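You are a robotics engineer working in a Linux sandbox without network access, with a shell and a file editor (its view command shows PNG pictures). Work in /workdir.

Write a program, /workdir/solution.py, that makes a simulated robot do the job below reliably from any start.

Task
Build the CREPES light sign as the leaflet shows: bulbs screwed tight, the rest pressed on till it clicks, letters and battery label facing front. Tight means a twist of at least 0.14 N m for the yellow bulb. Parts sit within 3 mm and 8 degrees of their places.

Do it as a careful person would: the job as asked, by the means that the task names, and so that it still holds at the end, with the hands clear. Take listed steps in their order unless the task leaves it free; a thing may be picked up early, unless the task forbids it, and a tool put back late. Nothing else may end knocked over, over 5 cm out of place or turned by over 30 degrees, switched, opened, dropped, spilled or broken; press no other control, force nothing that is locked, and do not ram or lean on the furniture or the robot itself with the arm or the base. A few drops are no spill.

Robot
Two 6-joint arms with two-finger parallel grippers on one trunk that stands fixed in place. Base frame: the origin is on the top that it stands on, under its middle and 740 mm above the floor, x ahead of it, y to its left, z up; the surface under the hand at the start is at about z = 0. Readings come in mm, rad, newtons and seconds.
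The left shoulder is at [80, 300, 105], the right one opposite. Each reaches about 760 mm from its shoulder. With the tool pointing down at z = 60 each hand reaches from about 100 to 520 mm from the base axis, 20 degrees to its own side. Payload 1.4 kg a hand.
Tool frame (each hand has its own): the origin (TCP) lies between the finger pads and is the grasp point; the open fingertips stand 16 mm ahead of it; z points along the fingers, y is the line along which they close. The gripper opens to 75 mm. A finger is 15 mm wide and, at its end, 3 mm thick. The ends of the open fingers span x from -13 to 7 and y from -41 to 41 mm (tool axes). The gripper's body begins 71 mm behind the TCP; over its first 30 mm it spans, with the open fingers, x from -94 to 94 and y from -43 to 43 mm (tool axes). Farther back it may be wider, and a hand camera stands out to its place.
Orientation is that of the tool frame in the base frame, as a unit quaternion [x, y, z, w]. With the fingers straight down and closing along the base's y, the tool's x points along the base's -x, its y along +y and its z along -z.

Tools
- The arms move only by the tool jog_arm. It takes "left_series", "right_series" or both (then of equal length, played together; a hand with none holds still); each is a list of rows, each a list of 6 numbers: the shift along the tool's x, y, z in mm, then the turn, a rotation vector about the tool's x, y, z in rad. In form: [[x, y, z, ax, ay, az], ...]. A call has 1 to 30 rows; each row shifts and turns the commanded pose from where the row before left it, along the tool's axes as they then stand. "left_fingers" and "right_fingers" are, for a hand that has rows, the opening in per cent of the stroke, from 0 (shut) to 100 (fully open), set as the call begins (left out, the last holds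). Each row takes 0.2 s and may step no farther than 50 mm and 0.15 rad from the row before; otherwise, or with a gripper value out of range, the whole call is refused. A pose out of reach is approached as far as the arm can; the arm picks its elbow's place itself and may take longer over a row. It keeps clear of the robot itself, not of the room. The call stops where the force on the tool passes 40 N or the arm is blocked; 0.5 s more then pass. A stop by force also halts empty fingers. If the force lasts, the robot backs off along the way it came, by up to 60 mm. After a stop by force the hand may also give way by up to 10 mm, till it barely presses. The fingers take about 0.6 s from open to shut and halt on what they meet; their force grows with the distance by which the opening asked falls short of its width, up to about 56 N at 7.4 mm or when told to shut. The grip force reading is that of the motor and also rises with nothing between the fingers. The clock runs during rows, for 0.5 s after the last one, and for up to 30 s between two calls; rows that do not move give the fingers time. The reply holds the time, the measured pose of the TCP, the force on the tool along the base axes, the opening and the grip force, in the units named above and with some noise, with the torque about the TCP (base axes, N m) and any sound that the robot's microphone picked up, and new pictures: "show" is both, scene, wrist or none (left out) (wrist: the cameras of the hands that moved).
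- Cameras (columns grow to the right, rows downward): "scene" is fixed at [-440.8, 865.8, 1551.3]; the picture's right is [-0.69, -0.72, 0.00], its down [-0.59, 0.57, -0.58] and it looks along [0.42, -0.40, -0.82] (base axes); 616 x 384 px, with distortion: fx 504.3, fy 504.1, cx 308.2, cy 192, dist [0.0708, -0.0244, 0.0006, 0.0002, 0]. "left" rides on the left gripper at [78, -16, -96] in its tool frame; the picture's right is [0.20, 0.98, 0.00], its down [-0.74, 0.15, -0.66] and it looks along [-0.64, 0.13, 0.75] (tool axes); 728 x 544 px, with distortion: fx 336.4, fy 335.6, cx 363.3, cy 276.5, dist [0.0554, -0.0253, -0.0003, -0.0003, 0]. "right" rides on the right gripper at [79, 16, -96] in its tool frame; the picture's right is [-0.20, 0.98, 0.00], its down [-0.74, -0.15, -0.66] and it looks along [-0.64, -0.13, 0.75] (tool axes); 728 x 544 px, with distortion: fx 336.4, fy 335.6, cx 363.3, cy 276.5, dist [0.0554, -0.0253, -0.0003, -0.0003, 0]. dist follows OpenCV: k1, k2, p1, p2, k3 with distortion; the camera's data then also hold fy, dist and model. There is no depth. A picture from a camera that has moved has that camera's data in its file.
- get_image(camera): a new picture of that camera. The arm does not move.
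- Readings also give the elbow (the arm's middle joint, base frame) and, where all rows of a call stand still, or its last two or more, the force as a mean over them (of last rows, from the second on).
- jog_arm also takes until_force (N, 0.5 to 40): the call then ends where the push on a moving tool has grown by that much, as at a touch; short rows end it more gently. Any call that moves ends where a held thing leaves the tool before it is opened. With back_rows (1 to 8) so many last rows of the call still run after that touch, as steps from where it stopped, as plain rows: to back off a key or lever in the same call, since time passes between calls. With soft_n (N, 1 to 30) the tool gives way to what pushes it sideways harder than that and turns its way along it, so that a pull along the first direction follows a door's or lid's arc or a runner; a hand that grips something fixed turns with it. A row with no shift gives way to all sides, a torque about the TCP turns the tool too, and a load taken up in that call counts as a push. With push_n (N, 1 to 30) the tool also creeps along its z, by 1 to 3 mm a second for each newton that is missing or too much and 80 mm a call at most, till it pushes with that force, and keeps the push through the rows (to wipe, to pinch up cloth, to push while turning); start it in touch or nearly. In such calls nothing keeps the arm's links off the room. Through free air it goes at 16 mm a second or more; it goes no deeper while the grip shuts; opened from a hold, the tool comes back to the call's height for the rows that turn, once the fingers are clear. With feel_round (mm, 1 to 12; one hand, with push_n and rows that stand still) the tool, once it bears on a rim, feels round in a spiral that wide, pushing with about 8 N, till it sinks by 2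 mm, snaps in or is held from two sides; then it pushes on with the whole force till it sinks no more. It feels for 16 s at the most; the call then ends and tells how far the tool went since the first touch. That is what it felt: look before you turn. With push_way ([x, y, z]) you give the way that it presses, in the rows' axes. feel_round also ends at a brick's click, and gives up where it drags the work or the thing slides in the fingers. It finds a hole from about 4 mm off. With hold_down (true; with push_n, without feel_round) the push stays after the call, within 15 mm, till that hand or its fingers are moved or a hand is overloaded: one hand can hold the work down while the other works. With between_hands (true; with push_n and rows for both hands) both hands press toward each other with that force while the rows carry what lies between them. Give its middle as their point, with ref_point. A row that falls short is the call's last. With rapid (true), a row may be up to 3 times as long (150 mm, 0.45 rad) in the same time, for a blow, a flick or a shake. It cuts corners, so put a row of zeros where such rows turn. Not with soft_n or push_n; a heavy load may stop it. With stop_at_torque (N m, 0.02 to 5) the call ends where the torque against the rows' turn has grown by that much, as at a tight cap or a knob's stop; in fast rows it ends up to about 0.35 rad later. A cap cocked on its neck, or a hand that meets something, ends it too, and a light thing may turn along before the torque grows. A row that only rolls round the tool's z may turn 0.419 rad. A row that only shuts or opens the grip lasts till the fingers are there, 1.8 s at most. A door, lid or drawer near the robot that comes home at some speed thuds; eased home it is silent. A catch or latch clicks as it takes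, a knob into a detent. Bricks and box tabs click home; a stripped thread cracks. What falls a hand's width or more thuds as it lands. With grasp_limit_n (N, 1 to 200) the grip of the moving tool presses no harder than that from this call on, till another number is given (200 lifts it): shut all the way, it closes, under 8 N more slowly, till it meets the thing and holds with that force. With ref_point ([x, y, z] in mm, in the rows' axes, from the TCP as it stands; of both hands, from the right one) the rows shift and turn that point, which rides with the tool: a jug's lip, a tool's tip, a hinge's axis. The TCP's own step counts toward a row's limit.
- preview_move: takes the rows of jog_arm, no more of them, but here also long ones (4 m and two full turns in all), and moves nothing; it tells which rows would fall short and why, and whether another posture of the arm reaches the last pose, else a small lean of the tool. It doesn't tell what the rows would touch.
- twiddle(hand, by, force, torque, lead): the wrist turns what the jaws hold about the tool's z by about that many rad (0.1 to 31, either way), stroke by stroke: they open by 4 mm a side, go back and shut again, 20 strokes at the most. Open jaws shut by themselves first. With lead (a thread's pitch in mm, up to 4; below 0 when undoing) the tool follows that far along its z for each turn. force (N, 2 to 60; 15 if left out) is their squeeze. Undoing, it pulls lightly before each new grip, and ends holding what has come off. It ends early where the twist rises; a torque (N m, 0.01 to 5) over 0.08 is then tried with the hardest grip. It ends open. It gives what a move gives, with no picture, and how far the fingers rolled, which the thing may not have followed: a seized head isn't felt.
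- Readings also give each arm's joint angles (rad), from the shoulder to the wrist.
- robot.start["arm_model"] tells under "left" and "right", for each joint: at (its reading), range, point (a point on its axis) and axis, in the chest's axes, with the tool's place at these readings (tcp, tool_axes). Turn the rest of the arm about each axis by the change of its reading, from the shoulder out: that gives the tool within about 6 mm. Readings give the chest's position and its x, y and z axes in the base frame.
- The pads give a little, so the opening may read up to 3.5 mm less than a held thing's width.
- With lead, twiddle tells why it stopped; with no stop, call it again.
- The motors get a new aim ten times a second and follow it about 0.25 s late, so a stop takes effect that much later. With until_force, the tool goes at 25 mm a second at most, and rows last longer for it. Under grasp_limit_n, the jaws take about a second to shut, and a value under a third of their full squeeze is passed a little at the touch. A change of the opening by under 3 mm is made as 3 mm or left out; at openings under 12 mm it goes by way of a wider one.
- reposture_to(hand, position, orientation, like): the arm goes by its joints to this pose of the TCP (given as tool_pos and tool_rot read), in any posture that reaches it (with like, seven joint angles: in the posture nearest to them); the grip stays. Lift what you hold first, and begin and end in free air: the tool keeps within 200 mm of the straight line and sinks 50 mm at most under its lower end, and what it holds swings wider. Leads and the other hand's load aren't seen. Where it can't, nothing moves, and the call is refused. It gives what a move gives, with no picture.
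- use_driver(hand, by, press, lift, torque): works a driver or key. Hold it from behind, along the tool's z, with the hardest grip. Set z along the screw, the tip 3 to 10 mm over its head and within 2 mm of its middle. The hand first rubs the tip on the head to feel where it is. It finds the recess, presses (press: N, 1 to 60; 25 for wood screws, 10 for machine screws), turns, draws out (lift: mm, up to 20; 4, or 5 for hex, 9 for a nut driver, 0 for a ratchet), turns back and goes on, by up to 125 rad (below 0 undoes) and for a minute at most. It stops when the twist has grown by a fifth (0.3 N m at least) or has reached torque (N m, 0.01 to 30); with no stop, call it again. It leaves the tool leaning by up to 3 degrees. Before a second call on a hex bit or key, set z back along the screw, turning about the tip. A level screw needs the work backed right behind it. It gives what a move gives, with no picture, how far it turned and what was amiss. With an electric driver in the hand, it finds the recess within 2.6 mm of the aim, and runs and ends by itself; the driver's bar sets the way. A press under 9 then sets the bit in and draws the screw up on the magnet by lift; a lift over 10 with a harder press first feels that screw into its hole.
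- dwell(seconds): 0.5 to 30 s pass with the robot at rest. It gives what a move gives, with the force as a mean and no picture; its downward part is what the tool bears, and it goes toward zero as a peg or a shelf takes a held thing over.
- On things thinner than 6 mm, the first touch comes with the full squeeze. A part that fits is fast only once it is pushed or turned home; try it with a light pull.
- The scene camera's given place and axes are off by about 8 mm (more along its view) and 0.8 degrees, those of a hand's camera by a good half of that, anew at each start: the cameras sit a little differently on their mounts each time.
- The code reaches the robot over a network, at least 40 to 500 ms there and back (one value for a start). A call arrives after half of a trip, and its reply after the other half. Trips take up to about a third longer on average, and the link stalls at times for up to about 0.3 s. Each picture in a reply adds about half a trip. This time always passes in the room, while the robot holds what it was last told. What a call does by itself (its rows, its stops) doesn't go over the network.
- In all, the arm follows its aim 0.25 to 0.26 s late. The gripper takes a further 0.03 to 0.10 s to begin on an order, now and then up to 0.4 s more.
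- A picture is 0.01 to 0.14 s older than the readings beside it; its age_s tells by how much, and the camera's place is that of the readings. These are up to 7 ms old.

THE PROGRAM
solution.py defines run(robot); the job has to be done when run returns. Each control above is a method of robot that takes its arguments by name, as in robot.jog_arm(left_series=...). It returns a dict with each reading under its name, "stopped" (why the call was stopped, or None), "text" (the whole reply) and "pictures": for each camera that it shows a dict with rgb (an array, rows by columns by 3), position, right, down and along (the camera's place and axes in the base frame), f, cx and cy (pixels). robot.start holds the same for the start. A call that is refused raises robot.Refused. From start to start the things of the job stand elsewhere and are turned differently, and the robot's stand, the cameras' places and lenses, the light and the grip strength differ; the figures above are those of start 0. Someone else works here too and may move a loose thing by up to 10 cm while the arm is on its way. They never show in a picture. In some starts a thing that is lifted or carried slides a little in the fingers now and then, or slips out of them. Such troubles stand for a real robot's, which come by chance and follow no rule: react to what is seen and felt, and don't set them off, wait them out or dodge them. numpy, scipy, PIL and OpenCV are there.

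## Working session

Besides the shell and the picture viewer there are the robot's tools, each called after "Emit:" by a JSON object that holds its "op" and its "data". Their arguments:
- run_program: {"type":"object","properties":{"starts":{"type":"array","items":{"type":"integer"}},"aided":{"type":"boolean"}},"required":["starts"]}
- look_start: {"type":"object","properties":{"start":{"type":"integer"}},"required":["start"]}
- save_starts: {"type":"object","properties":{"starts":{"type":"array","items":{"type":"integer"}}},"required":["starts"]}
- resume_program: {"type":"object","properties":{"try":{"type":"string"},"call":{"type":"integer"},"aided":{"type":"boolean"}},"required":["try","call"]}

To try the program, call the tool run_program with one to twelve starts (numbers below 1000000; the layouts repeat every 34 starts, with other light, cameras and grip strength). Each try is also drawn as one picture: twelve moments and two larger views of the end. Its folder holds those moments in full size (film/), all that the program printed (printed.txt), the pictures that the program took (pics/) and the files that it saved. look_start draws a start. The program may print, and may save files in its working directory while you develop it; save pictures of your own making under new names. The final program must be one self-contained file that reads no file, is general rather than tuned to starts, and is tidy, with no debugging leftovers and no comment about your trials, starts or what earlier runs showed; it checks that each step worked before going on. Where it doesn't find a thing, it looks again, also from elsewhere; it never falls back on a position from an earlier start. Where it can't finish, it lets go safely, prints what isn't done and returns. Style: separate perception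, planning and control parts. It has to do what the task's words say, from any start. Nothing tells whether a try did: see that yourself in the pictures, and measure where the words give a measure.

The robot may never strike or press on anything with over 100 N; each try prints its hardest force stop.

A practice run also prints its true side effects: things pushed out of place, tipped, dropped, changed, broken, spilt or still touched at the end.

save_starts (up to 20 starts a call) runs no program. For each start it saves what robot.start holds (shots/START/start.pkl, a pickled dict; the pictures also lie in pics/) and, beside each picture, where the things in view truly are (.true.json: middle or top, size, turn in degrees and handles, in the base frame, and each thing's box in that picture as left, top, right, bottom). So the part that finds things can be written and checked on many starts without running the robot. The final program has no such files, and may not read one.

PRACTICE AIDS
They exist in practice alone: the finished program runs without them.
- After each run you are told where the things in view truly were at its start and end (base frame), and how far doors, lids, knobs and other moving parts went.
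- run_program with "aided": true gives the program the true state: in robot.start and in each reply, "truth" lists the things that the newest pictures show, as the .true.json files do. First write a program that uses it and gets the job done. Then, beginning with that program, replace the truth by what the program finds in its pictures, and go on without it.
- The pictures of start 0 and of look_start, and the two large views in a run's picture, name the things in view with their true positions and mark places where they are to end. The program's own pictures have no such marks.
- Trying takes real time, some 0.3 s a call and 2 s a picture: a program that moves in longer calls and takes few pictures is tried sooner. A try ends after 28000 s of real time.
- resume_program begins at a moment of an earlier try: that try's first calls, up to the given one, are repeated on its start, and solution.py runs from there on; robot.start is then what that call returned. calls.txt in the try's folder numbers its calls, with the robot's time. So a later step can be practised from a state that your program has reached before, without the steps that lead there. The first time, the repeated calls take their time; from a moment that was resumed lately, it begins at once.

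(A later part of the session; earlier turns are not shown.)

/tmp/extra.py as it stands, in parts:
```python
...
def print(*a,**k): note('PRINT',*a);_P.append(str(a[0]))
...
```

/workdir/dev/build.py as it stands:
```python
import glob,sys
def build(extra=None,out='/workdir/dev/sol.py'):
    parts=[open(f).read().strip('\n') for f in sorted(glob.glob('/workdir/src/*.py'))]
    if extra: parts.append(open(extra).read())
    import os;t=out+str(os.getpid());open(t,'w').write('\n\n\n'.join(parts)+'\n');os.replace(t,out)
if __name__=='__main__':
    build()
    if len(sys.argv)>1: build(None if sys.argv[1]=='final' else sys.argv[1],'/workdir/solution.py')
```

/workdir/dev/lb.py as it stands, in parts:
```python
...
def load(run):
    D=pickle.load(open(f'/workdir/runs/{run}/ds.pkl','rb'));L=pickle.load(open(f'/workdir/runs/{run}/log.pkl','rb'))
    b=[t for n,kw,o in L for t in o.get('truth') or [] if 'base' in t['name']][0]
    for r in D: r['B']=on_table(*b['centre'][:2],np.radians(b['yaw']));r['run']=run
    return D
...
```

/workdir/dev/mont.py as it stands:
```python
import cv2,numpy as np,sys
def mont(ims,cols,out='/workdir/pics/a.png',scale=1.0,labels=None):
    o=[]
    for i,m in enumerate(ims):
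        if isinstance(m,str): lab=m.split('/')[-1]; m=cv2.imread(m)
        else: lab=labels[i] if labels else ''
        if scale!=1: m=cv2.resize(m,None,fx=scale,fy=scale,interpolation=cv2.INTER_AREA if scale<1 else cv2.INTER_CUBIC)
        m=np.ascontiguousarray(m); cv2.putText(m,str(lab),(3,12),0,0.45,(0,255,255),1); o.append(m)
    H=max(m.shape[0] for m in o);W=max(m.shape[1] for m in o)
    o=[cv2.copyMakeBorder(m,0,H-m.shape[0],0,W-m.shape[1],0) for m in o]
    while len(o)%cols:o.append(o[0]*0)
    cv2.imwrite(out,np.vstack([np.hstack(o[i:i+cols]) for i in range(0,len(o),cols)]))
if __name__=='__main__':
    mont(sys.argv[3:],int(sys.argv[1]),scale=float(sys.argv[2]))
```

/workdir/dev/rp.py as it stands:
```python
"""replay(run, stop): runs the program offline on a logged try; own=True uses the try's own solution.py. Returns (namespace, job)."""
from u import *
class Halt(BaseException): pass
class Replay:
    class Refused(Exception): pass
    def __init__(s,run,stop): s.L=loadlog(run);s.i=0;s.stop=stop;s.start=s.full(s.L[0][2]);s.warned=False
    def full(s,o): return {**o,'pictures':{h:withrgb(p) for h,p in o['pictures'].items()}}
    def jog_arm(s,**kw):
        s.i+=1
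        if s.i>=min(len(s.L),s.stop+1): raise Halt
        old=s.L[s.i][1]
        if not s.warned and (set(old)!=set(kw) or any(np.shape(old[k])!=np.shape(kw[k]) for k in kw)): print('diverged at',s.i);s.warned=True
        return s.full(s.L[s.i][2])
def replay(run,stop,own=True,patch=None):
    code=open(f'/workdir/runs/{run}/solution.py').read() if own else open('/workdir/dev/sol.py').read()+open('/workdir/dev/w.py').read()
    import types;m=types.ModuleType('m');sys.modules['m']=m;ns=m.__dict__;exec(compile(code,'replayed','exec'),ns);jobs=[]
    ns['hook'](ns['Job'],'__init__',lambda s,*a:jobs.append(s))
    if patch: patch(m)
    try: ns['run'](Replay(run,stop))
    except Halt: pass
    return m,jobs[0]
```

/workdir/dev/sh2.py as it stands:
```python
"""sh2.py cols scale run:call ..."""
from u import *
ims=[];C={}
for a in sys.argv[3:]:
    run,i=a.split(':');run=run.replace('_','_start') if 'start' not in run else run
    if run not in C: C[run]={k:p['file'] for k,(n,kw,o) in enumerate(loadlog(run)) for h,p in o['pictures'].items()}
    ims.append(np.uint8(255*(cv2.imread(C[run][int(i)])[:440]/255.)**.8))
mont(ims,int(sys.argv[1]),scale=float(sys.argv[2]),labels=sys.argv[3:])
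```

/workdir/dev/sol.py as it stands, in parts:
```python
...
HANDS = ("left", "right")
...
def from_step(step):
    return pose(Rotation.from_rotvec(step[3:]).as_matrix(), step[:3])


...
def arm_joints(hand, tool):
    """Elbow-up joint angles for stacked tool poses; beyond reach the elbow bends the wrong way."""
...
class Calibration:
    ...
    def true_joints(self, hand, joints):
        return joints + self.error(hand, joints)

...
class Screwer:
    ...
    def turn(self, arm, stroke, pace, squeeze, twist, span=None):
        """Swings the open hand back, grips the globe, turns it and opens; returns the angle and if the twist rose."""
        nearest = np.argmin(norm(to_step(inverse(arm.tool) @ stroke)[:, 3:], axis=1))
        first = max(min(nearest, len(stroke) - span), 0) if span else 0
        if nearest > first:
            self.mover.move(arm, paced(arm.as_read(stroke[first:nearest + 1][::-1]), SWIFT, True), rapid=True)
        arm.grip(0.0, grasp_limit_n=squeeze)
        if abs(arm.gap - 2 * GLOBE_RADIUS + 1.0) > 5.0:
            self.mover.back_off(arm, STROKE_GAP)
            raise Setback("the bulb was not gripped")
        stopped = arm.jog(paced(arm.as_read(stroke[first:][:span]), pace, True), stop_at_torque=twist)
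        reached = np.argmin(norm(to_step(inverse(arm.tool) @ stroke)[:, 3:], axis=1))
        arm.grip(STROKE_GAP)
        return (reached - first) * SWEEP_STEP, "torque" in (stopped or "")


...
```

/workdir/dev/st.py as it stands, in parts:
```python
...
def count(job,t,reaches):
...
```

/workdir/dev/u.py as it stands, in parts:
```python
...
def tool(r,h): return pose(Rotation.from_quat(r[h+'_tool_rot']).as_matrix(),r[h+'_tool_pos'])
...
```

```bash
cd /workdir/dev; cat trace.py | head -30; python3 trace.py 014_start4 331 339 | cut -c1-260; python3 trace.py 014_start8 405 415 | cut -c1-260;  python3 trace.py 014_start10 232 238 | cut -c1-260; python3 sh2.py 3 0.6 014_4:332 014_4:335 014_4:337 014_8:407 014_8:410 014_8:414
```

```text
from u import *
def trace(run,a,b):
    L=pickle.load(open(f'/workdir/runs/{run}/log.pkl','rb'));aim={h:tool(L[0][2],h) for h in HANDS}
    for i,(n,kw,o) in enumerate(L):
        for h in HANDS:
            if h+'_series' in kw or kw.get('hand')==h:
                old=aim[h]
                for r in kw.get(h+'_series',[]): aim[h]=aim[h]@from_step(np.array(r,float))
                T=tool(o,h)
                if a<=i<=b: print(i,n[:3],h[0],'%.1f'%o['time'],len(kw.get(h+'_series',[])),'cmd',(aim[h]-old)[:3,3].round(1),'pos',T[:3,3],'err',(T-aim[h])[:3,3].round(1),'dq',((arm_joints(h,T)-arm_joints(h,aim[h]))*57.3).round(1),'F',o[h+'_wrist_force'],{k:v for k,v in kw.items() if 'series' not in k and k not in('show','push_way')})
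                if o['stopped'] or 'push_n' in kw or n!='jog_arm': aim[h]=T
if __name__=='__main__': trace(sys.argv[1],int(sys.argv[2]),int(sys.argv[3]))
331 jog l 1040.0 1 cmd [0. 0. 0.] pos [473.6 163.9  78.5] err [-2.8 -2.  -0.8] dq [ 0.4 -0.4  0.8 -0.4  0.1 -0. ] F [-0.3, -0.6, 1.4] {'grasp_limit_n': 45.0, 'left_fingers': 0.0}
332 jog l 1045.6 24 cmd [ -18.  -170.2  119.8] pos [454.7  -5.1 193.7] err [-3.7 -0.9 -5.4] dq [ 0.4 -1.1  3.2 -1.3  0.3  0.2] F [2.4, -0.9, 1.0] {}
333 jog l 1047.6 4 cmd [  0.5  -2.  -28.4] pos [456.8  -8.1 168.4] err [-2.1 -1.9 -2.3] dq [ 0.4 -0.2  0.9 -0.4  0.3 -0. ] F [-1.8, 1.2, -1.4] {}
334 jog l 1049.3 5 cmd [-1.1  0.3 -7. ] pos [463.7 -13.7 163.7] err [ 5.9 -7.7  0. ] dq [ 0.5 -0.7  1.8 -3.4  0.3  0. ] F [-1.3, 2.0, -1.0] {}
335 jog l 1050.5 1 cmd [ 8.5 -6.1  2.9] pos [463.5 -14.3 163.6] err [-2.8 -2.2 -3. ] dq [ 0.4 -0.9  2.3 -1.2  0.2  0. ] F [-2.8, 1.3, -0.4] {}
336 jog l 1051.8 3 cmd [-17.2  10.6  27.2] pos [450.7  -6.  190. ] err [ 1.6 -4.5 -3.8] dq [ 0.4 -1.1  3.2 -2.9  0.3  0.1] F [3.3, -1.2, -0.3] {}
337 jog l 1052.6 1 cmd [0. 0. 0.] pos [450.7  -5.9 190. ] err [ 1.6 -4.4 -3.8] dq [ 0.4 -1.1  3.2 -2.9  0.3  0. ] F [2.3, -1.6, 1.0] {}
338 jog l 1055.8 10 cmd [ 21.8 166.8 -93.3] pos [471.1 163.  100.5] err [ 0.2 -2.3 -0. ] dq [ 0.4  0.1 -0.1 -0.2  0.3  0.2] F [0.9, -0.1, -0.4] {}
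339 jog l 1057.1 3 cmd [ 0. -0. 20.] pos [472.1 162.6 121.2] err [ 1.  -0.4  0.7] dq [-0.   0.2 -0.5  0.2 -0.1 -0.1] F [-2.8, -0.5, -0.8] {}
405 jog l 1136.9 1 cmd [0. 0. 0.] pos [517.  423.4  74.8] err [-5.   2.9 -2.5] dq [-0.6 -1.2  2.7 -1.3 -0.4  0.5] F [0.6, -0.3, -0.1] {'grasp_limit_n': 45.0, 'left_fingers': 0.0}
406 jog l 1140.8 16 cmd [ -12.9 -198.6  136.6] pos [506.9 224.9 212.5] err [-2.1  3.  -1.5] dq [-0.2 -1.8  3.7 -1.6  0.5  1. ] F [3.2, -0.4, 1.0] {}
407 jog l 1144.3 15 cmd [-111.4 -193.7  -22.7] pos [398.8  31.4 190.2] err [ 1.2  3.2 -1.1] dq [-0.3 -0.1  0.3 -0.   0.4  0.7] F [2.2, -1.5, 1.1] {}
408 jog l 1146.2 4 cmd [  0.4   1.9 -29.2] pos [401.2  26.4 174.3] err [ 3.2 -3.7 12.2] dq [-0.3 -1.5 -0.  -1.7 -0.8  1. ] F [-1.0, 0.0, 18.0] {}
409 jog l 1147.0 1 cmd [ 2.  -6.8 12.9] pos [401.5  25.9 176.6] err [1.6 2.6 1.6] dq [-0.5 -0.1 -0.2  0.1 -0.1  0.6] F [-1.8, 2.0, -2.4] {}
410 jog l 1148.8 6 cmd [ -1.1   9.  -20.6] pos [405.9  24.3 170.3] err [ 7.1 -8.  15.9] dq [-0.4 -1.6 -0.5 -2.7 -1.6  0.9] F [-0.5, 0.9, 22.6] {}
411 jog l 1149.6 1 cmd [  5.6 -10.8  14.9] pos [405.6  20.8 174.6] err [ 1.2 -0.7  5.3] dq [-0.2 -0.9  0.5 -1.1 -0.3  0.8] F [-1.3, 0.7, 4.8] {}
412 jog l 1150.8 3 cmd [-0.4 -3.5 24.3] pos [405.2  19.5 193.2] err [ 1.2  1.5 -0.4] dq [-0.2 -0.6  1.1 -0.9  0.1  0.5] F [-1.9, 0.8, -3.1] {}
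413 jog l 1151.5 1 cmd [0. 0. 0.] pos [405.2  19.4 193.3] err [ 1.2  1.4 -0.3] dq [-0.2 -0.5  1.  -0.9  0.1  0.5] F [-1.6, 2.3, -2.0] {}
414 jog l 1155.2 13 cmd [-250.1  -99.7  -98. ] pos [157.1 -81.9  97. ] err [ 3.2 -0.2  1.4] dq [-0.4 -0.1 -0.1 -0.2  0.2  0.7] F [0.9, -2.3, 4.3] {}
415 jog l 1157.3 4 cmd [ -1.6  -0.9 -23. ] pos [153.9 -83.2  72.9] err [ 1.7 -0.5  0.3] dq [-0.3  0.1 -0.2 -0.2 -0.2  0.8] F [0.2, -2.4, 0.0] {}
232 jog r 711.7 2 cmd [ 0.6 -1.4 45.8] pos [ 427.1 -158.5  140.3] err [-0.5 -0.5 -1.4] dq [-0.1  0.3 -0.2  0.4 -0.1 -0.2] F [-1.2, 0.0, -1.0] {}
233 jog r 718.7 16 cmd [-179.5 -288.5  239.5] pos [ 251.8 -445.4  383.4] err [3.8 1.1 2.2] dq [ 1.2  0.7 -0.9  0.2  0.7 -0.1] F [-0.3, -0.1, -1.6] {}
234 jog l 721.9 12 cmd [ 121.7   40.6 -312. ] pos [398.5 453.7  43.9] err [16.5  6.5 -8.8] dq [ 0.  -1.   1.7 -6.2  0.1  0.3] F [-2.7, -1.2, -0.9] {'left_fingers': 90.66666666666667}
235 jog l 723.1 1 cmd [18.9  8.7 -8.1] pos [397.3 454.7  42.8] err [-3.6 -1.2 -1.8] dq [ 0.  -1.   2.1 -1.1  0.1  0.1] F [3.4, 0.6, 0.4] {}
236 jog l 728.6 4 cmd [-18.9  -8.7   8.1] pos [398.7 455.   42.7] err [ 16.7   7.8 -10. ] dq [-0.1 -0.7  1.4 -6.1  0.1  0.1] F [-2.2, -1.3, -2.0] {'left_fingers': 90.66666666666667}
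237 jog l 729.8 1 cmd [19.1 10.  -9.3] pos [398.8 456.3  41.6] err [-2.3 -0.9 -1.8] dq [-0.  -0.8  1.8 -1.1 -0.  -0.1] F [-0.8, 0.0, -1.3] {}
238 jog l 737.6 6 cmd [-88.6 -21.9  16.3] pos [306.8 433.2  59. ] err [-5.7 -2.  -0.8] dq [ 0.1 -0.6  1.2  0.1  0.4  0.1] F [1.8, 0.6, -0.5] {'left_fingers': 96.0}Traceback (most recent call last):
  File "/workdir/dev/sh2.py", line 7, in <module>
    ims.append(np.uint8(255*(cv2.imread(C[run][int(i)])[:440]/255.)**.8))
                                        ~~~~~~^^^^^^^^
KeyError: 335
```

View /workdir/pics/a.png

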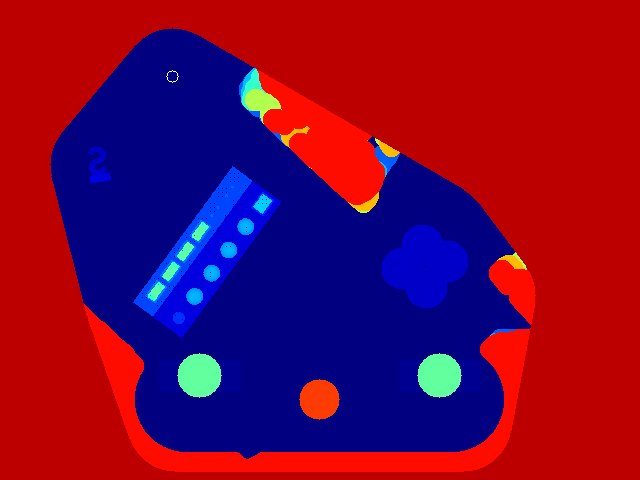

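```bash
cd /workdir/dev; python3 - <<'E'
from u import *
import glob
for run,calls in (('014_start4',range(332,338)),('014_start10',range(234,238))):
    L=pickle.load(open(f'/workdir/runs/{run}/log.pkl','rb'))
    for i in calls: print(run,i,np.degrees(arm_joints('left',tool(L[i][2],'left'))).round(1),np.degrees(L[i][2]['left_joint angles']).round(1))
print([ (j['range']) for j in L[0][2]['arm_model']['left']['joints']] if isinstance(L[0][2]['arm_model']['left'],dict) else L[0][2]['arm_model']['left'])
for run in sorted(glob.glob('/workdir/runs/01[34]_*')):
    L=pickle.load(open(f'{run}/log.pkl','rb'));aim={h:tool(L[0][2],h) for h in HANDS};out={h:[] for h in HANDS}
    for i,(n,kw,o) in enumerate(L):
        for h in HANDS:
            if h+'_series' in kw:
                for r in kw[h+'_series']: aim[h]=aim[h]@from_step(np.array(r,float))
                T=tool(o,h);a,q=np.degrees(arm_joints(h,aim[h])),np.degrees(arm_joints(h,T))
                if o['stopped'] or any('out of reach' in k for k in o): aim[h]=T
                elif a[3]>80: out[h].append((a[3],q[3]))
    print(run[-11:],*[(h[0],len(v),'max aim %.1f max read %.1f'%tuple(np.max(v,0)), 'worst %.1f at %.1f'%max((a-q,q) for a,q in v)) for h,v in out.items() if v])
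E
python3 sh2.py 3 0.6 014_8:407 014_8:410 014_8:414
```

```text
014_start4 332 [ 33.3  43.   31.3  80.3  65.4 -51. ] [ 33.3  43.2   0.   30.9  80.5  65.4 -51. ]
014_start4 333 [ 33.3  45.4  32.7  79.6  64.7 -51.7] [ 33.3  45.2   0.   33.   79.4  64.7 -51.7]
014_start4 334 [ 33.2  48.   29.2  79.9  64.2 -51.7] [ 33.2  48.1   0.   29.1  80.   64.3 -51.8]
014_start4 335 [ 33.2  47.7  29.8  79.4  64.  -51.7] [ 33.2  47.9   0.   29.6  79.6  64.1 -51.7]
014_start4 336 [ 33.3  43.3  31.5  81.   64.1 -51.7] [ 33.3  43.4   0.   31.3  81.2  64.1 -51.7]
014_start4 337 [ 33.2  43.3  31.6  81.   64.1 -51.7] [ 33.3  43.4   0.   31.3  81.2  64.1 -51.7]
014_start10 234 [-21.5  44.2  64.6  81.1  93.6 -10.8] [-21.5  44.3   0.   64.5  81.3  93.6 -10.9]
014_start10 235 [-21.8  43.9  65.3  80.6  93.6 -10.8] [-21.8  43.9   0.   65.3  80.7  93.5 -10.9]
014_start10 236 [-21.7  44.5  64.4  81.2  93.7 -11. ] [-21.7  44.5   0.   64.3  81.3  93.7 -11. ]
014_start10 237 [-21.9  44.4  64.7  80.6  93.5 -11.1] [-21.9  44.4   0.   64.6  80.7  93.6 -11.1]Traceback (most recent call last):
  File "<stdin>", line 6, in <module>
KeyError: 'joints'
```

View /workdir/pics/a.png

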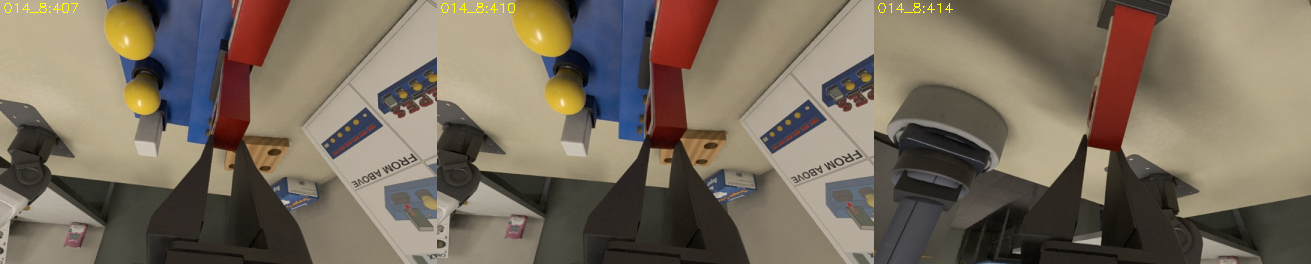

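```bash
cd /workdir/dev; python3 - <<'E'
from u import *
import glob
L=pickle.load(open(f'/workdir/runs/014_start10/log.pkl','rb'))
print(str(L[0][2]['arm_model']['left'])[:900])
print(L[234][2]['text'][-700:])
for run in sorted(glob.glob('/workdir/runs/01[34]_*')):
    L=pickle.load(open(f'{run}/log.pkl','rb'));aim={h:tool(L[0][2],h) for h in HANDS};out={h:[] for h in HANDS}
    for i,(n,kw,o) in enumerate(L):
        for h in HANDS:
            if h+'_series' in kw:
                for r in kw[h+'_series']: aim[h]=aim[h]@from_step(np.array(r,float))
                T=tool(o,h);a,q=np.degrees(arm_joints(h,aim[h])),np.degrees(arm_joints(h,T))
                if o['stopped'] or any('out of reach' in k for k in o): aim[h]=T
                elif a[3]>78: out[h].append((a[3],q[3]))
    print(run[-11:],*[(h[0],len(v),'max aim %.1f max read %.1f'%tuple(np.max(v,0)), 'worst %.1f at %.1f'%max((a-q,q) for a,q in v)) for h,v in out.items() if v])
E
```

```text
{'at': [0.00506, 0.42708, 0.0, 1.36816, 1.33762, 1.56591, 0.00838], 'range': [[-2.58309, 3.01942], [-1.53589, 2.05949], [0.0, 0.0], [0.03491, 3.05433], [-1.53589, 1.53589], [0.03491, 3.10669], [-2.05949, 2.05949]], 'point': [[60.0, 300.0, -40.9], [80.0, 299.9, 0.0], [80.0, 299.9, 0.0], [189.4, 299.3, 240.3], [441.6, 298.1, 244.3], [481.7, 297.9, 170.6], [442.5, 297.9, 135.0]], 'axis': [[0.0, 0.0, -1.0], [0.005, 1.0, 0.0], [0.0, 0.0, 0.0], [0.005, 1.0, 0.0], [0.005, 1.0, 0.0], [1.0, -0.005, 0.0087], [-0.0087, 0.005, 1.0]], 'slides': [False, False, False, False, False, False, False], 'tcp': [399.7, 297.1, 3.6], 'tool_axes': [[-1.0, -0.0033, -0.0087], [-0.0033, 1.0, -0.005], [0.0087, -0.005, -1.0]]}
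006, -0.092]
left_wrist_force: [-2.7, -1.2, -0.9]
left_torque: [0.12, -0.28, -0.02]
left_finger_gap: 67.0
left_finger_force: 0.1
left_joint angles: [-0.375, 0.773, 0.0, 1.126, 1.419, 1.634, -0.19]
left_elbow: [250.0, 375.0, 293.9]
right_tool_pos: [251.8, -445.4, 383.5]
right_tool_rot: [-0.231, 0.88, -0.281, 0.306]
right_wrist_force: [0.8, 0.3, -1.6]
right_torque: [0.03, -0.01, 0.03]
right_finger_gap: 37.6
right_finger_force: 0.1
right_joint angles: [-0.501, -0.358, 0.0, 1.206, 1.438, 1.56, -1.009]
right_elbow: [-4.1, -265.0, 352.1]
left joints allow a turn about the tool's z of: [1.92, -2.269]
chest position: [-0.1, -0.0, 104.8]
chest axes: [[1.0, 0.0, 0.0], [0.0, 1.0, 0.0], [0.0, 0.0, 1.0]]
/013_start0 ('l', 14, 'max aim 86.9 max read 86.4', 'worst 0.9 at 82.2') ('r', 34, 'max aim 86.9 max read 88.0', 'worst 0.8 at 78.2')
013_start13 ('l', 70, 'max aim 86.9 max read 88.4', 'worst 2.9 at 76.2') ('r', 69, 'max aim 91.6 max read 86.5', 'worst 7.5 at 84.1')
013_start22 ('l', 61, 'max aim 86.9 max read 86.8', 'worst 1.3 at 79.3') ('r', 53, 'max aim 86.9 max read 87.4', 'worst 2.5 at 76.2')
/013_start3 ('l', 23, 'max aim 86.9 max read 86.8', 'worst 0.7 at 82.4') ('r', 109, 'max aim 86.9 max read 87.6', 'worst 2.1 at 76.6')
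/013_start5 ('l', 35, 'max aim 86.9 max read 86.0', 'worst 4.4 at 80.9') ('r', 64, 'max aim 86.9 max read 87.5', 'worst 2.7 at 78.4')
/013_start9 ('l', 63, 'max aim 86.9 max read 87.4', 'worst 1.9 at 80.9') ('r', 60, 'max aim 86.9 max read 87.9', 'worst 1.4 at 82.7')
/014_start1 ('l', 2, 'max aim 86.9 max read 86.8', 'worst 0.1 at 86.8') ('r', 1, 'max aim 86.9 max read 86.1', 'worst 0.7 at 86.1')
014_start10 ('l', 32, 'max aim 87.3 max read 85.1', 'worst 7.9 at 76.1') ('r', 17, 'max aim 86.9 max read 84.0', 'worst 5.3 at 81.5')
014_start11 ('l', 104, 'max aim 87.2 max read 88.2', 'worst 2.4 at 81.1') ('r', 87, 'max aim 87.1 max read 87.4', 'worst 5.0 at 75.5')
014_start12 ('l', 1, 'max aim 86.9 max read 87.0', 'worst -0.1 at 87.0') ('r', 2, 'max aim 86.9 max read 87.0', 'worst -0.2 at 87.0')
014_start14 ('l', 63, 'max aim 86.9 max read 87.1', 'worst 3.1 at 77.4') ('r', 60, 'max aim 86.9 max read 87.0', 'worst 3.7 at 79.4')
014_start15 ('l', 42, 'max aim 86.9 max read 87.6', 'worst 0.4 at 80.2') ('r', 23, 'max aim 86.9 max read 86.4', 'worst 1.0 at 82.2')
014_start16 ('l', 91, 'max aim 86.9 max read 86.8', 'worst 1.5 at 81.4') ('r', 78, 'max aim 87.3 max read 88.1', 'worst 1.4 at 84.7')
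/014_start2 ('l', 49, 'max aim 87.0 max read 86.8', 'worst 2.1 at 76.7') ('r', 16, 'max aim 86.9 max read 86.6', 'worst 1.7 at 85.2')
/014_start4 ('l', 38, 'max aim 86.9 max read 84.8', 'worst 3.5 at 83.3') ('r', 85, 'max aim 87.5 max read 87.4', 'worst 4.9 at 74.5')
/014_start6 ('l', 35, 'max aim 86.9 max read 87.1', 'worst 3.9 at 78.6') ('r', 88, 'max aim 87.8 max read 87.7', 'worst 1.8 at 86.0')
/014_start7 ('l', 92, 'max aim 86.9 max read 86.9', 'worst 4.1 at 77.2') ('r', 42, 'max aim 87.8 max read 86.1', 'worst 4.2 at 83.6')
/014_start8 ('l', 59, 'max aim 87.9 max read 87.2', 'worst 2.7 at 76.5') ('r', 65, 'max aim 86.9 max read 87.8', 'worst 3.4 at 76.5')
```

```bash
cd /workdir/dev; python3 - <<'E'
from u import *
import glob
rows=[]
for run in sorted(glob.glob('/workdir/runs/01[34]_*')):
    L=pickle.load(open(f'{run}/log.pkl','rb'));aim={h:tool(L[0][2],h) for h in HANDS}
    for i,(n,kw,o) in enumerate(L):
        for h in HANDS:
            if h+'_series' in kw:
                old=np.degrees(arm_joints(h,aim[h]))
                for r in kw[h+'_series']: aim[h]=aim[h]@from_step(np.array(r,float))
                T=tool(o,h);a,q=np.degrees(arm_joints(h,aim[h])),np.degrees(arm_joints(h,T))
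                if o['stopped'] or any('out of reach' in k for k in o): aim[h]=T
                elif norm(o[h+'_wrist_force'])<6 and 'stop_at_torque' not in kw and run.count('014'): rows.append((run[-11:].replace('start',''),i,h[0],a,q-a,a-old,len(kw[h+'_series']),o[h+'_finger_gap'],'show' in kw,o[h+'_torque']))
A=np.array([r[3] for r in rows]);D=np.array([r[4] for r in rows])
print(len(rows))
for lo in range(-20,90,10):
    k=(A[:,3]>=lo)&(A[:,3]<lo+10)
    if k.any(): print(lo,k.sum(),np.percentile(D[k,3],[1,10,50,90,99]).round(1))
for r in sorted(rows,key=lambda r:r[4][3])[:26]: print(*r[:3],r[3].round(),r[4].round(1),r[5][1:4].round(),*r[6:])
E
```

```text
4017
-20 40 [-1.2 -0.6  0.5  1.3  2.2]
-10 45 [-0.8 -0.5  0.2  1.4  1.7]
0 30 [-2.4 -1.   0.4  1.5  2.2]
10 34 [-0.8 -0.2  0.4  1.4  2.2]
20 65 [-1.6 -0.8  0.5  0.9  1.5]
30 106 [-0.9 -0.4  0.2  1.1  1.7]
40 195 [-1.2 -0.5  0.4  1.   2.4]
50 415 [-1.2 -0.5  0.2  0.9  1.8]
60 1091 [-1.2 -0.3  0.2  0.8  1.4]
70 1072 [-1.1 -0.4  0.2  0.7  1.5]
80 884 [-3.7 -0.8 -0.   0.7  1.8]
014_10 355 l [45. 50. 14. 84. 90. -0.] [ 0.5 -7.  14.8 -7.9  0.3  0.8] [ 43. -94.  45.] 13 19.1 True [-0.04, -0.03, -0.01]
014_10 1 l [ 0. 30. 30. 87. 90.  0.] [-0.1 -1.4  3.3 -6.8  0.1  0. ] [  6. -49.  10.] 8 74.9 False [-0.01, -0.24, 0.02]
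014_10 234 l [-22.  45.  63.  87.  94. -11.] [ 0.  -1.   1.7 -6.2  0.1  0.3] [65. -7.  5.] 12 67.0 True [0.12, -0.28, -0.02]
014_10 236 l [-22.  45.  63.  87.  94. -11.] [-0.1 -0.7  1.4 -6.1  0.1  0.1] [ 0. -0.  6.] 4 67.0 True [0.11, -0.32, 0.01]
014_10 110 r [21. 32. 30. 87. 90.  0.] [ 0.   0.6 -1.6 -5.3  0.2 -0.1] [ -6. -40.  19.] 17 38.3 False [0.1, -0.31, 0.0]
014_10 2 r [ 0. 30. 30. 87. 90.  1.] [-0.   0.5 -0.2 -5.1  0.  -0.1] [  5. -43.   5.] 7 74.9 False [0.01, -0.29, 0.0]
014_10 332 l [45. 38. 36. 86. 90.  0.] [ 0.4 -1.2  2.1 -4.3 -0.2  0.7] [ -5. -18.  20.] 23 19.8 True [-0.12, -0.16, -0.01]
/014_7 72 r [ 29.  43.  28.  88.  92. -15.] [ 0.7 -0.4  0.9 -4.2  0.6  0.1] [  3. -40.  21.] 19 38.4 False [0.08, -0.18, 0.04]
/014_6 412 l [  1.  68.  25.  83.  58. -77.] [-0.1 -4.1  7.8 -3.9 -0.1 -0.4] [ 1. -1.  0.] 1 72.1 False [-0.01, -0.05, 0.0]
/014_6 411 l [  1.  67.  27.  82.  58. -77.] [-0.2 -4.2  7.7 -3.7 -0.  -0.3] [ 10. -12.   4.] 5 72.1 False [-0.03, 0.0, -0.02]
/014_4 1 l [ 0. 30. 30. 87. 90.  1.] [ 0.  -0.4  0.9 -3.5 -0.  -0.1] [  6. -47.   9.] 8 75.0 False [-0.03, -0.19, 0.02]
/014_4 334 l [ 33.  49.  27.  83.  64. -52.] [ 0.5 -0.7  1.8 -3.4  0.3  0. ] [ 3. -4.  3.] 5 19.6 True [-0.06, -0.09, 0.03]
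/014_7 2 r [ 0. 30. 30. 87. 90.  0.] [ 0.   0.3 -0.6 -3.1  0.2  0. ] [  5. -43.   5.] 7 75.0 False [-0.01, -0.19, -0.03]
/014_6 413 l [  1.  68.  25.  83.  58. -77.] [-0.1 -3.3  6.4 -3.1  0.1  0.2] [0. 0. 0.] 1 49.6 False [-0.05, -0.03, -0.02]
/014_8 361 l [73. 33. 96.  6. 98.  7.] [-0.3  0.2 -0.5 -2.9  0.7  0.4] [0. 0. 0.] 1 72.0 False [-0.11, 0.18, -0.06]
/014_4 337 l [ 33.  44.  28.  84.  64. -52.] [ 0.4 -1.1  3.2 -2.9  0.3  0. ] [0. 0. 0.] 1 19.6 True [-0.01, -0.05, -0.01]
/014_4 336 l [ 33.  44.  28.  84.  64. -52.] [ 0.4 -1.1  3.2 -2.9  0.3  0.1] [-4.  1.  3.] 3 19.6 False [-0.06, -0.05, 0.01]
014_10 391 l [45. 49. 22. 64. 91. -1.] [ 0.4 -3.1  6.3 -2.8  0.4  0.8] [ 22. -61.  22.] 23 19.5 True [-0.02, -0.01, 0.02]
/014_6 410 l [ -2.  57.  38.  78.  57. -80.] [-0.1 -2.7  5.  -2.5  0.1  0.4] [ 76. -30.  -5.] 29 72.1 True [0.01, 0.01, 0.01]
014_16 25 r [ 43.  59.  20.  66.  66. -30.] [ 0.3 -2.8  5.8 -2.5  0.6  0.3] [ 40. -84.  33.] 29 37.4 True [0.0, 0.01, 0.0]
/014_7 1 l [ 0. 30. 30. 87. 90.  0.] [ 0.2 -1.8  4.2 -2.3  0.1  0.1] [  5. -43.   5.] 7 75.0 False [-0.03, 0.03, 0.0]
/014_7 110 r [ -6.  49.  41.  85.  90. 111.] [-0.2 -0.4  0.1 -2.3 -0.1 -0.6] [ 68. -27.   1.] 14 62.4 True [-0.04, -0.13, 0.02]
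/014_8 341 l [-3. 46. 40. 86. 92. 25.] [-0.4 -2.1  3.9 -2.2 -0.4  0.7] [ 17. -50.  28.] 21 41.0 True [0.02, -0.04, 0.03]
/014_2 404 l [ -9.  49.  38.  79. 107.  47.] [-0.3 -2.4  4.9 -2.1 -0.1 -0. ] [ 29. -76.  84.] 19 42.0 True [-0.02, 0.01, 0.01]
014_14 1 l [ 0. 30. 30. 87. 90.  0.] [-0.1 -1.6  3.9 -2.1 -0.1 -0.1] [  5. -43.   4.] 7 75.0 False [0.0, -0.01, 0.01]
014_10 292 l [45. 17. 72. 87. 89.  0.] [ 0.2 -0.1  0.6 -2.  -0.3  0.5] [  2. -12.  11.] 2 29.4 False [-0.12, -0.09, 0.0]
```

```bash
cd /workdir/dev; cat ../src/45*.py; cat > t9.py <<'E'
from rp import *
for run,stop in [(sys.argv[k],int(sys.argv[k+1])) for k in range(1,len(sys.argv),2)]:
    m,job=replay(run,stop);C=job.rig.calibration
    for h in HANDS:
        for q in ([0,30,30,87,90,0],[-22,45,63,81,94,-11],[33,48,29,80,64,-52]):
            q=np.radians(q);print(run,h,np.degrees(C.true_joints(h,q)-q).round(1))
E
(python3 t9.py 014_start10 60 > /tmp/a.txt & python3 t9.py 014_start4 60 014_start7 60 >/tmp/b.txt; wait); cat /tmp/a.txt /tmp/b.txt
```

```text
# ----------------------------------------------------------------------------------------------
# Perception: where the tools and cameras truly are
# ----------------------------------------------------------------------------------------------


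def gravity_load(hand, joints):
    """A rough figure for the torque (N m) that the arm's own weight puts on each joint."""
    tool, points, axes = arm_chain(hand, joints)
    masses = [((points[..., 1, :] + points[..., 2, :]) / 2, 1.3, 2), ((points[..., 2, :] + points[..., 3, :]) / 2, 1.0, 3),
              (points[..., 3, :], 0.4, 4), (points[..., 4, :], 0.4, 5), (carry(tool, [-44.0, 0.0, -90.0]), 0.8, 6)]
    return sum(np.sum(np.cross(place[..., None, :] - points, -9.81e-3 * mass * UP) * axes, -1) * (np.arange(6) < borne_by)
               for place, mass, borne_by in masses)


@dataclass
class Sighting:
    """A thing's measured pose from one hand; expected is None for the sign's base."""
    hand: str
    joints: np.ndarray
    from_tool: np.ndarray
    whiten: np.ndarray
    expected: np.ndarray


class Calibration:
    """Each joint's offset, gain and sag, and the place of the sign's base, fitted to all sightings."""

    USUAL_POSTURE = np.array([0.0, 0.5, 1.4, 1.1, np.pi / 2, 0.0])
    DEVIATIONS = np.concatenate([np.tile(np.repeat([0.05, 0.008, 0.003], 6), 2), [500.0, 500.0, 2.0]])

    def __init__(self):
        self.values = np.zeros(len(self.DEVIATIONS))
        self.spread = np.diag(self.DEVIATIONS ** 2)
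        self.sightings = []

    @property
    def base(self):
        return on_table(*self.values[-3:])

    def error(self, hand, joints, values=None):
        """What has to be added to joint readings."""
        values = self.values if values is None else values
        offset, gain, sag = np.split(values[..., 18 * HANDS.index(hand):][..., :18], 3, -1)
        return offset + gain * (joints - self.USUAL_POSTURE) + sag * gravity_load(hand, joints)

    def true_joints(self, hand, joints):
        return joints + self.error(hand, joints)

    def true_tool(self, hand, joints):
        return arm_pose(hand, self.true_joints(hand, joints))

    def read_joints(self, hand, tool):
        """The readings at which the tool truly has these poses."""
        true = arm_joints(hand, tool)
        return true - self.error(hand, true - self.error(hand, true))

    def doubt(self, hand, joints):
        """Covariance of the true tool pose, as a step in its own axes."""
        trials = self.values + np.diag(self.DEVIATIONS) * 1e-3
        moved = arm_pose(hand, joints + self.error(hand, joints, trials))
        jacobian = to_step(inverse(self.true_tool(hand, joints)) @ moved).T / (self.DEVIATIONS * 1e-3)
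        return jacobian @ self.spread @ jacobian.T + spread_of(1.5, 0.25)

    def learn(self, hand, joints, mount, fit, expected=None):
        """Takes in a fit of the base, or of a loose thing whose height and tilt are as expected."""
        from_tool = mount @ fit.seen_from
        lever = adjoint(inverse(from_tool))
        spread = np.linalg.inv(fit.information + np.linalg.inv(spread_of(300, 60))) + lever @ spread_of(1.0, 0.2) @ lever.T
        if expected is not None:
            spread += spread_of([300, 300, 0.5], [0.3, 0.3, 60], axes=expected[:3, :3].T)
        elif not any(sighting.expected is None for sighting in self.sightings):
            first = self.true_tool(hand, joints) @ from_tool
            self.values[-3:] = *first[:2, 3], heading(first)
        self.sightings.append(Sighting(hand, joints, from_tool, np.linalg.inv(np.linalg.cholesky(spread)), expected))
        for _ in range(6):
            if self._improve() < 0.01:
                break

    def release_base(self):
        """The base has been moved: the sightings so far keep its old place, and the next one gives the new."""
        for sighting in self.sightings:
            sighting.expected = self.base if sighting.expected is None else sighting.expected

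    def _misses(self, trials):
        """The whitened misses (trial, sighting, 6) for a stack of trial values."""
        base, misses = on_table(*trials[:, -3:].T)[:, None], []
        for hand in HANDS:
            own = [sighting for sighting in self.sightings if sighting.hand == hand]
            if own:
                joints, from_tool, whiten = (np.array([getattr(sighting, name) for sighting in own])
                                             for name in ("joints", "from_tool", "whiten"))
                expected = np.stack([base[:, 0] if s.expected is None else np.broadcast_to(s.expected, base[:, 0].shape)
                                     for s in own], 1)
                seen = arm_pose(hand, joints + self.error(hand, joints, trials[:, None])) @ from_tool
                misses.append(np.einsum("sij,tsj->tsi", whiten, to_step(inverse(expected) @ seen)))
        return np.concatenate(misses, 1)

    def _improve(self):
        """One robust Gauss-Newton step; returns its size."""
        count = len(self.values)
        misses = self._misses(self.values + np.vstack([np.zeros(count), np.diag(self.DEVIATIONS) * 1e-4]))
        slopes = ((misses[1:] - misses[0]) / 1e-4).reshape(count, -1)
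        sizes = np.sum(misses[0] ** 2, 1)
        weights = np.repeat(1 / (1 + sizes / max(16.0, 3 * np.median(sizes))), 6)
        pull = self.values / self.DEVIATIONS * (np.arange(count) < count - 3)
        spread = np.linalg.inv((slopes * weights) @ slopes.T + np.eye(count))
        step = -spread @ (slopes @ (weights * misses[0].ravel()) + pull)
        self.values += step * self.DEVIATIONS
        self.spread = spread * np.outer(self.DEVIATIONS, self.DEVIATIONS)
        return np.abs(step).max()
60 228s real 30.96 cpu 31.38 0 prints, last: []
014_start10 left [-0.5  0.1  0.7  5.4  0.4  1.5]
014_start10 left [-0.5  0.2  0.8  5.3  0.4  1.5]
014_start10 left [-0.5  0.2  0.7  5.4  0.3  1.5]
014_start10 right [ 0.3  0.5  0.8  4.  -0.6 -2.4]
014_start10 right [ 0.2  0.6  0.5  3.9 -0.6 -2.4]
014_start10 right [ 0.4  0.7  0.8  4.1 -0.5 -2.3]
60 212s real 34.57 cpu 34.82 0 prints, last: []
014_start4 left [-0.9  0.1 -0.1  3.8  1.7 -1.3]
014_start4 left [-0.9  0.1 -0.1  3.7  1.7 -1.3]
014_start4 left [-1.   0.1 -0.1  3.8  1.8 -1.2]
014_start4 right [ 1.8  0.  -0.3 -0.2  0.6  0.8]
014_start4 right [ 1.8  0.1 -0.4 -0.2  0.5  0.8]
014_start4 right [ 1.8  0.1 -0.3 -0.2  0.9  0.8]
60 198s real 24.28 cpu 59.22 0 prints, last: []
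014_start7 left [ 0.5 -0.6 -0.1 -0.6 -0.4 -1.6]
014_start7 left [ 0.4 -0.5  0.1 -0.7 -0.4 -1.6]
014_start7 left [ 0.8 -0.4 -0.1 -0.6 -0.2 -1.7]
014_start7 right [-1.6  0.3  0.7  3.  -0.2  1.4]
014_start7 right [-1.7  0.3  0.5  2.9 -0.2  1.4]
014_start7 right [-1.4  0.3  0.6  2.9 -0.   1.4]
```

```bash
cd /workdir; grep -H "SLID" runs/01[34]_*/notes.txt | cut -c6-170 | head -40; echo; grep -H "  held" runs/014_*/notes.txt | python3 -c "
import sys,re
for l in sys.stdin:
    f=re.findall(r'(\d\.\d\d)/(\d+)',l)
    if f and max(float(a) for a,b in f)<0.5: print(l[5:150].rstrip())
" | head -50; grep -n "JOINT_LOW\|JOINT_HIGH\|joint_room" src/*.py | cut -c1-170
```

```text
013_start13/notes.txt:313 980s   held SLID [  7.5  -0.4   2.2   0.8 -19.8   1.2] gap 27.60 0.18/18 0.47/50 0.47/50 0.77/58 0.47/50 0.33/33 0.47/50
014_start11/notes.txt:346 1043s   held SLID [ 0.2 -0.1  0.5 -0.   5.4  0.6] gap 19.20 0.50/98 0.75/154 0.75/154 0.75/154 0.75/154 0.75/154 0.75/154
014_start14/notes.txt:429 1294s   held SLID [-3.1 -0.9  4.2 -0.2  1.4 -0.5] gap 19.80 0.52/27 0.75/42 0.75/42 0.73/41 0.73/41 0.75/42 0.75/42
014_start15/notes.txt:246 689s   held SLID [-7.7  0.7  6.7  0.2 -1.8  0.3] gap 39.80 0.63/21 0.92/27 0.96/71 0.92/27 0.92/27 0.92/27 0.92/27
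014_start15/notes.txt:300 822s   held SLID [-11.3  -0.2   5.5   0.6   0.9  -1.5] gap 37.70 0.37/68 0.60/100 0.60/100 0.60/100 0.60/101 0.60/100 0.60/100 0.60/99 0.62
014_start16/notes.txt:394 1142s   held SLID [ 6.7  0.7  5.6  0.7 -2.6 -0.3] gap 44.00 0.35/91 0.37/96 0.37/97 0.38/96 0.70/216 0.37/97 0.37/96 0.70/216 0.22/67 0.70/
014_start16/notes.txt:409 1179s   held SLID [10.   0.1  4.4 -0.   0.  -0.6] gap 49.60 0.41/81 0.79/186 0.79/186 0.45/106 0.79/186 0.79/186 0.79/186
014_start2/notes.txt:77 266s   held SLID [-6.6  0.4 -1.8  1.3  0.3 -1.4] gap 38.00 0.25/45 0.49/87 0.49/88 0.49/88 0.50/89 0.49/88 0.50/89 0.49/88 0.49/87 0.49/87

014_start10/notes.txt:374 1096s   held  [ 0.1  0.5 -0.6  0.1 -0.3  0.5] gap 19.10 0.41/79 0.41/79 0.41/79 0.41/79 0.41/79 0.41/79 0.41/79
014_start10/notes.txt:391 1144s   held  [ 0.3  0.4 -0.2 -0.2  0.2  0.9] gap 19.50 0.40/84 0.38/75 0.36/72 0.38/74 0.38/75 0.37/73 0.38/75
014_start10/notes.txt:393 1148s   held  [ 0.7  0.6 -0.2 -0.8  0.1  0.5] gap 19.50 0.31/65 0.34/65 0.35/68 0.35/71 0.35/67 0.36/70 0.35/67 0.34/69
014_start10/notes.txt:394 1151s   held  [ 0.7  0.5 -0.3 -0.5  0.   0.5] gap 19.50 0.26/55 0.28/59 0.29/60 0.32/66 0.32/67 0.28/60 0.32/66 0.33/68
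014_start10/notes.txt:395 1154s   held  [ 1.6  1.   1.7 -0.5 -1.3  0.5] gap 19.50 0.30/58 0.34/68 0.34/68 0.34/68 0.35/68 0.34/68 0.34/68 0.31/59
014_start10/notes.txt:396 1156s   held  [ 0.7  0.5 -0.2 -0.4  0.   0.6] gap 19.50 0.27/56 0.32/65 0.32/63 0.33/65 0.32/64 0.33/66 0.32/64 0.31/61
014_start10/notes.txt:397 1159s   held  [ 0.8  0.6 -0.2 -0.7  0.1  0.3] gap 19.50 0.28/58 0.30/64 0.31/64 0.30/63 0.31/65 0.31/65 0.29/62 0.30/64
014_start10/notes.txt:398 1162s   held  [ 1.4  1.   1.8 -0.3 -1.4  0.4] gap 19.50 0.31/61 0.33/66 0.33/66 0.33/65 0.33/66 0.33/66 0.33/65 0.31/59
014_start11/notes.txt:378 1142s   held  [ 0.8  1.  -3.5  1.  -0.3  0.9] gap 19.60 0.45/76 0.49/85 0.49/85 0.49/85 0.49/85 0.49/85 0.49/85
014_start11/notes.txt:379 1144s   held  [ 0.7  1.  -3.4  1.1 -0.2  0.9] gap 19.60 0.45/76 0.49/84 0.49/84 0.49/84 0.49/84 0.49/84 0.49/84
014_start14/notes.txt:312 943s   held  [-0.5  0.2  0.8  0.5 -2.   0.5] gap 19.80 0.46/86 0.46/86 0.46/86 0.46/86 0.46/86 0.46/86 0.46/86
014_start14/notes.txt:313 945s   held  [-0.5  0.2  0.8  0.5 -2.   0.5] gap 19.80 0.48/89 0.47/88 0.47/88 0.47/88 0.47/88 0.47/88 0.47/88
014_start14/notes.txt:335 1019s   held  [-0.8  0.  -0.6  0.2 -0.3 -0.2] gap 19.20 0.47/93 0.47/92 0.47/92 0.47/92 0.47/92 0.48/94 0.47/92
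014_start14/notes.txt:336 1021s   held  [-0.8  0.  -0.6  0.2 -0.3 -0.2] gap 19.20 0.44/87 0.45/85 0.45/85 0.45/85 0.45/85 0.45/86 0.45/85
014_start14/notes.txt:337 1024s   held  [-0.8  0.1 -0.5  0.2 -0.4 -0.2] gap 19.20 0.47/90 0.45/88 0.45/87 0.46/89 0.46/87 0.46/88 0.46/87
014_start14/notes.txt:338 1026s   held  [-0.8  0.1 -0.6  0.2 -0.4 -0.2] gap 19.20 0.44/88 0.43/88 0.44/89 0.43/88 0.43/88 0.43/88 0.44/89
014_start14/notes.txt:359 1080s   held  [-0.6  0.2  0.4  0.5 -0.6  1. ] gap 19.80 0.40/70 0.40/71 0.40/71 0.40/71 0.40/71 0.40/71 0.40/71
014_start14/notes.txt:360 1082s   held  [-0.6  0.2  0.5  0.5 -0.6  1. ] gap 19.80 0.44/78 0.45/79 0.45/79 0.45/79 0.45/79 0.45/79 0.45/79
014_start16/notes.txt:298 856s   held  [ 2.3  0.2  2.  -0.4  0.2  0.1] gap 41.40 0.27/68 0.27/66 0.27/67 0.27/67 0.27/67 0.27/67 0.27/67 0.27/66
014_start2/notes.txt:284 819s   held  [-0.1  0.2 -0.3  0.1 -0.  -0.7] gap 49.70 0.45/135 0.45/135 0.45/135 0.45/135 0.45/135 0.45/135 0.45/135
014_start2/notes.txt:340 980s   held  [ 0.1  0.4 -0.6  0.2 -0.4 -0.2] gap 19.10 0.49/89 0.47/85 0.46/84 0.48/86 0.47/85 0.46/84 0.48/86
014_start2/notes.txt:342 984s   held  [ 0.1  0.4 -0.6  0.2 -0.4 -0.2] gap 19.10 0.49/91 0.48/90 0.48/90 0.49/90 0.48/90 0.48/90 0.48/90
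014_start4/notes.txt:351 1101s   held  [-0.8 -0.1 -0.1 -0.3 -0.2 -0.1] gap 49.60 0.40/116 0.39/95 0.40/97 0.39/94 0.44/101 0.43/99 0.44/100
014_start6/notes.txt:455 1336s   held  [ 0.2 -0.6 -1.3 -0.   1.2  0.2] gap 19.60 0.49/102 0.47/100 0.47/101 0.48/101 0.48/103 0.47/102 0.48/102
014_start6/notes.txt:457 1340s   held  [ 0.3 -0.6 -0.7 -0.1  0.6 -0.1] gap 19.60 0.36/73 0.35/76 0.34/78 0.35/79 0.35/74 0.35/74 0.37/76 0.35/75
014_start6/notes.txt:458 1342s   held  [ 0.5 -0.6 -0.5 -0.   0.3 -0. ] gap 19.60 0.34/71 0.35/77 0.36/78 0.36/77 0.35/79 0.35/77 0.35/76 0.35/76
014_start6/notes.txt:459 1344s   held  [ 0.6 -0.7 -0.3 -0.1  0.2 -0. ] gap 19.60 0.36/75 0.33/75 0.33/76 0.33/75 0.33/75 0.33/74 0.33/75 0.33/75
014_start8/notes.txt:346 984s   held  [-1.6  0.3 -0.9 -0.2 -0.1  0.1] gap 19.40 0.49/87 0.49/88 0.49/88 0.49/88 0.49/87 0.49/88 0.49/87
014_start8/notes.txt:347 986s   held  [-1.6  0.3 -1.  -0.2 -0.1  0.1] gap 19.40 0.46/82 0.46/82 0.46/82 0.46/82 0.46/82 0.46/82 0.46/82
014_start8/notes.txt:348 987s   held  [-1.7  0.3 -0.8 -0.2 -0.1  0.2] gap 19.40 0.48/87 0.49/87 0.49/88 0.49/88 0.49/88 0.49/88 0.49/88
014_start8/notes.txt:359 1016s   held  [-0.3 -0.1  0.2  0.1 -0.1  0. ] gap 49.20 0.09/9 0.13/20 0.13/20 0.11/9 0.11/11 0.13/20 0.12/10 0.11/10 0.
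014_start8/notes.txt:407 1144s   held  [-2.  -0.7  1.  -0.7 -1.1  0. ] gap 18.70 0.28/44 0.24/41 0.31/52 0.22/35 0.31/51 0.24/41 0.31/51 0.31/51
014_start8/notes.txt:413 1152s   held  [-1.  -1.1  0.6  1.4 -1.  -0.9] gap 19.00 0.15/23 0.20/37 0.26/46 0.22/39 0.15/26 0.22/41 0.15/26 0.15/26
014_start8/notes.txt:414 1155s   held  [ 0.2 -0.2  0.1  0.2  0.  -0.1] gap 19.00 0.05/9 0.09/15 0.08/15 0.10/17 0.10/19 0.10/17 0.10/19 0.19/39 0
src/10_geometry.py:14:JOINT_LOW = np.array([-1.9, -0.9, 0.42, -1.536, 0.35, -2.059])
src/10_geometry.py:15:JOINT_HIGH = np.array([1.6, 2.059, 2.8, 1.536, 2.79, 2.059])
src/10_geometry.py:160:def joint_room(joints):
src/10_geometry.py:162:    return np.minimum(joints - JOINT_LOW, JOINT_HIGH - joints).min(-1)
src/60_space.py:56:        return np.minimum(joint_room(joints), LEAST_ROOM + body_gap(self.hand, joints) / 300.0)
src/60_space.py:74:            excess = max(joints[3] - JOINT_HIGH[3] + 0.02, 0.15 * (JOINT_LOW[2] - joints[2]))
src/60_space.py:85:        likely[likely] = joint_room(arm_joints(self.hand, tools[likely])) > -0.15
src/60_space.py:95:        within = ((behind > JOINT_LOW) & (behind < JOINT_HIGH))[..., [0, 4, 5]].all(-1)
src/60_space.py:103:        moved[1:4] += max(JOINT_LOW[2] + 0.1 - moved[2], 0.0) * np.array([-0.5, 1.0, -0.5])
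src/60_space.py:104:        return np.clip(moved, JOINT_LOW + 0.02, JOINT_HIGH - 0.02)
src/80_moves.py:82:            arm.jog(arm.way(np.clip(path, JOINT_LOW, JOINT_HIGH)))
```

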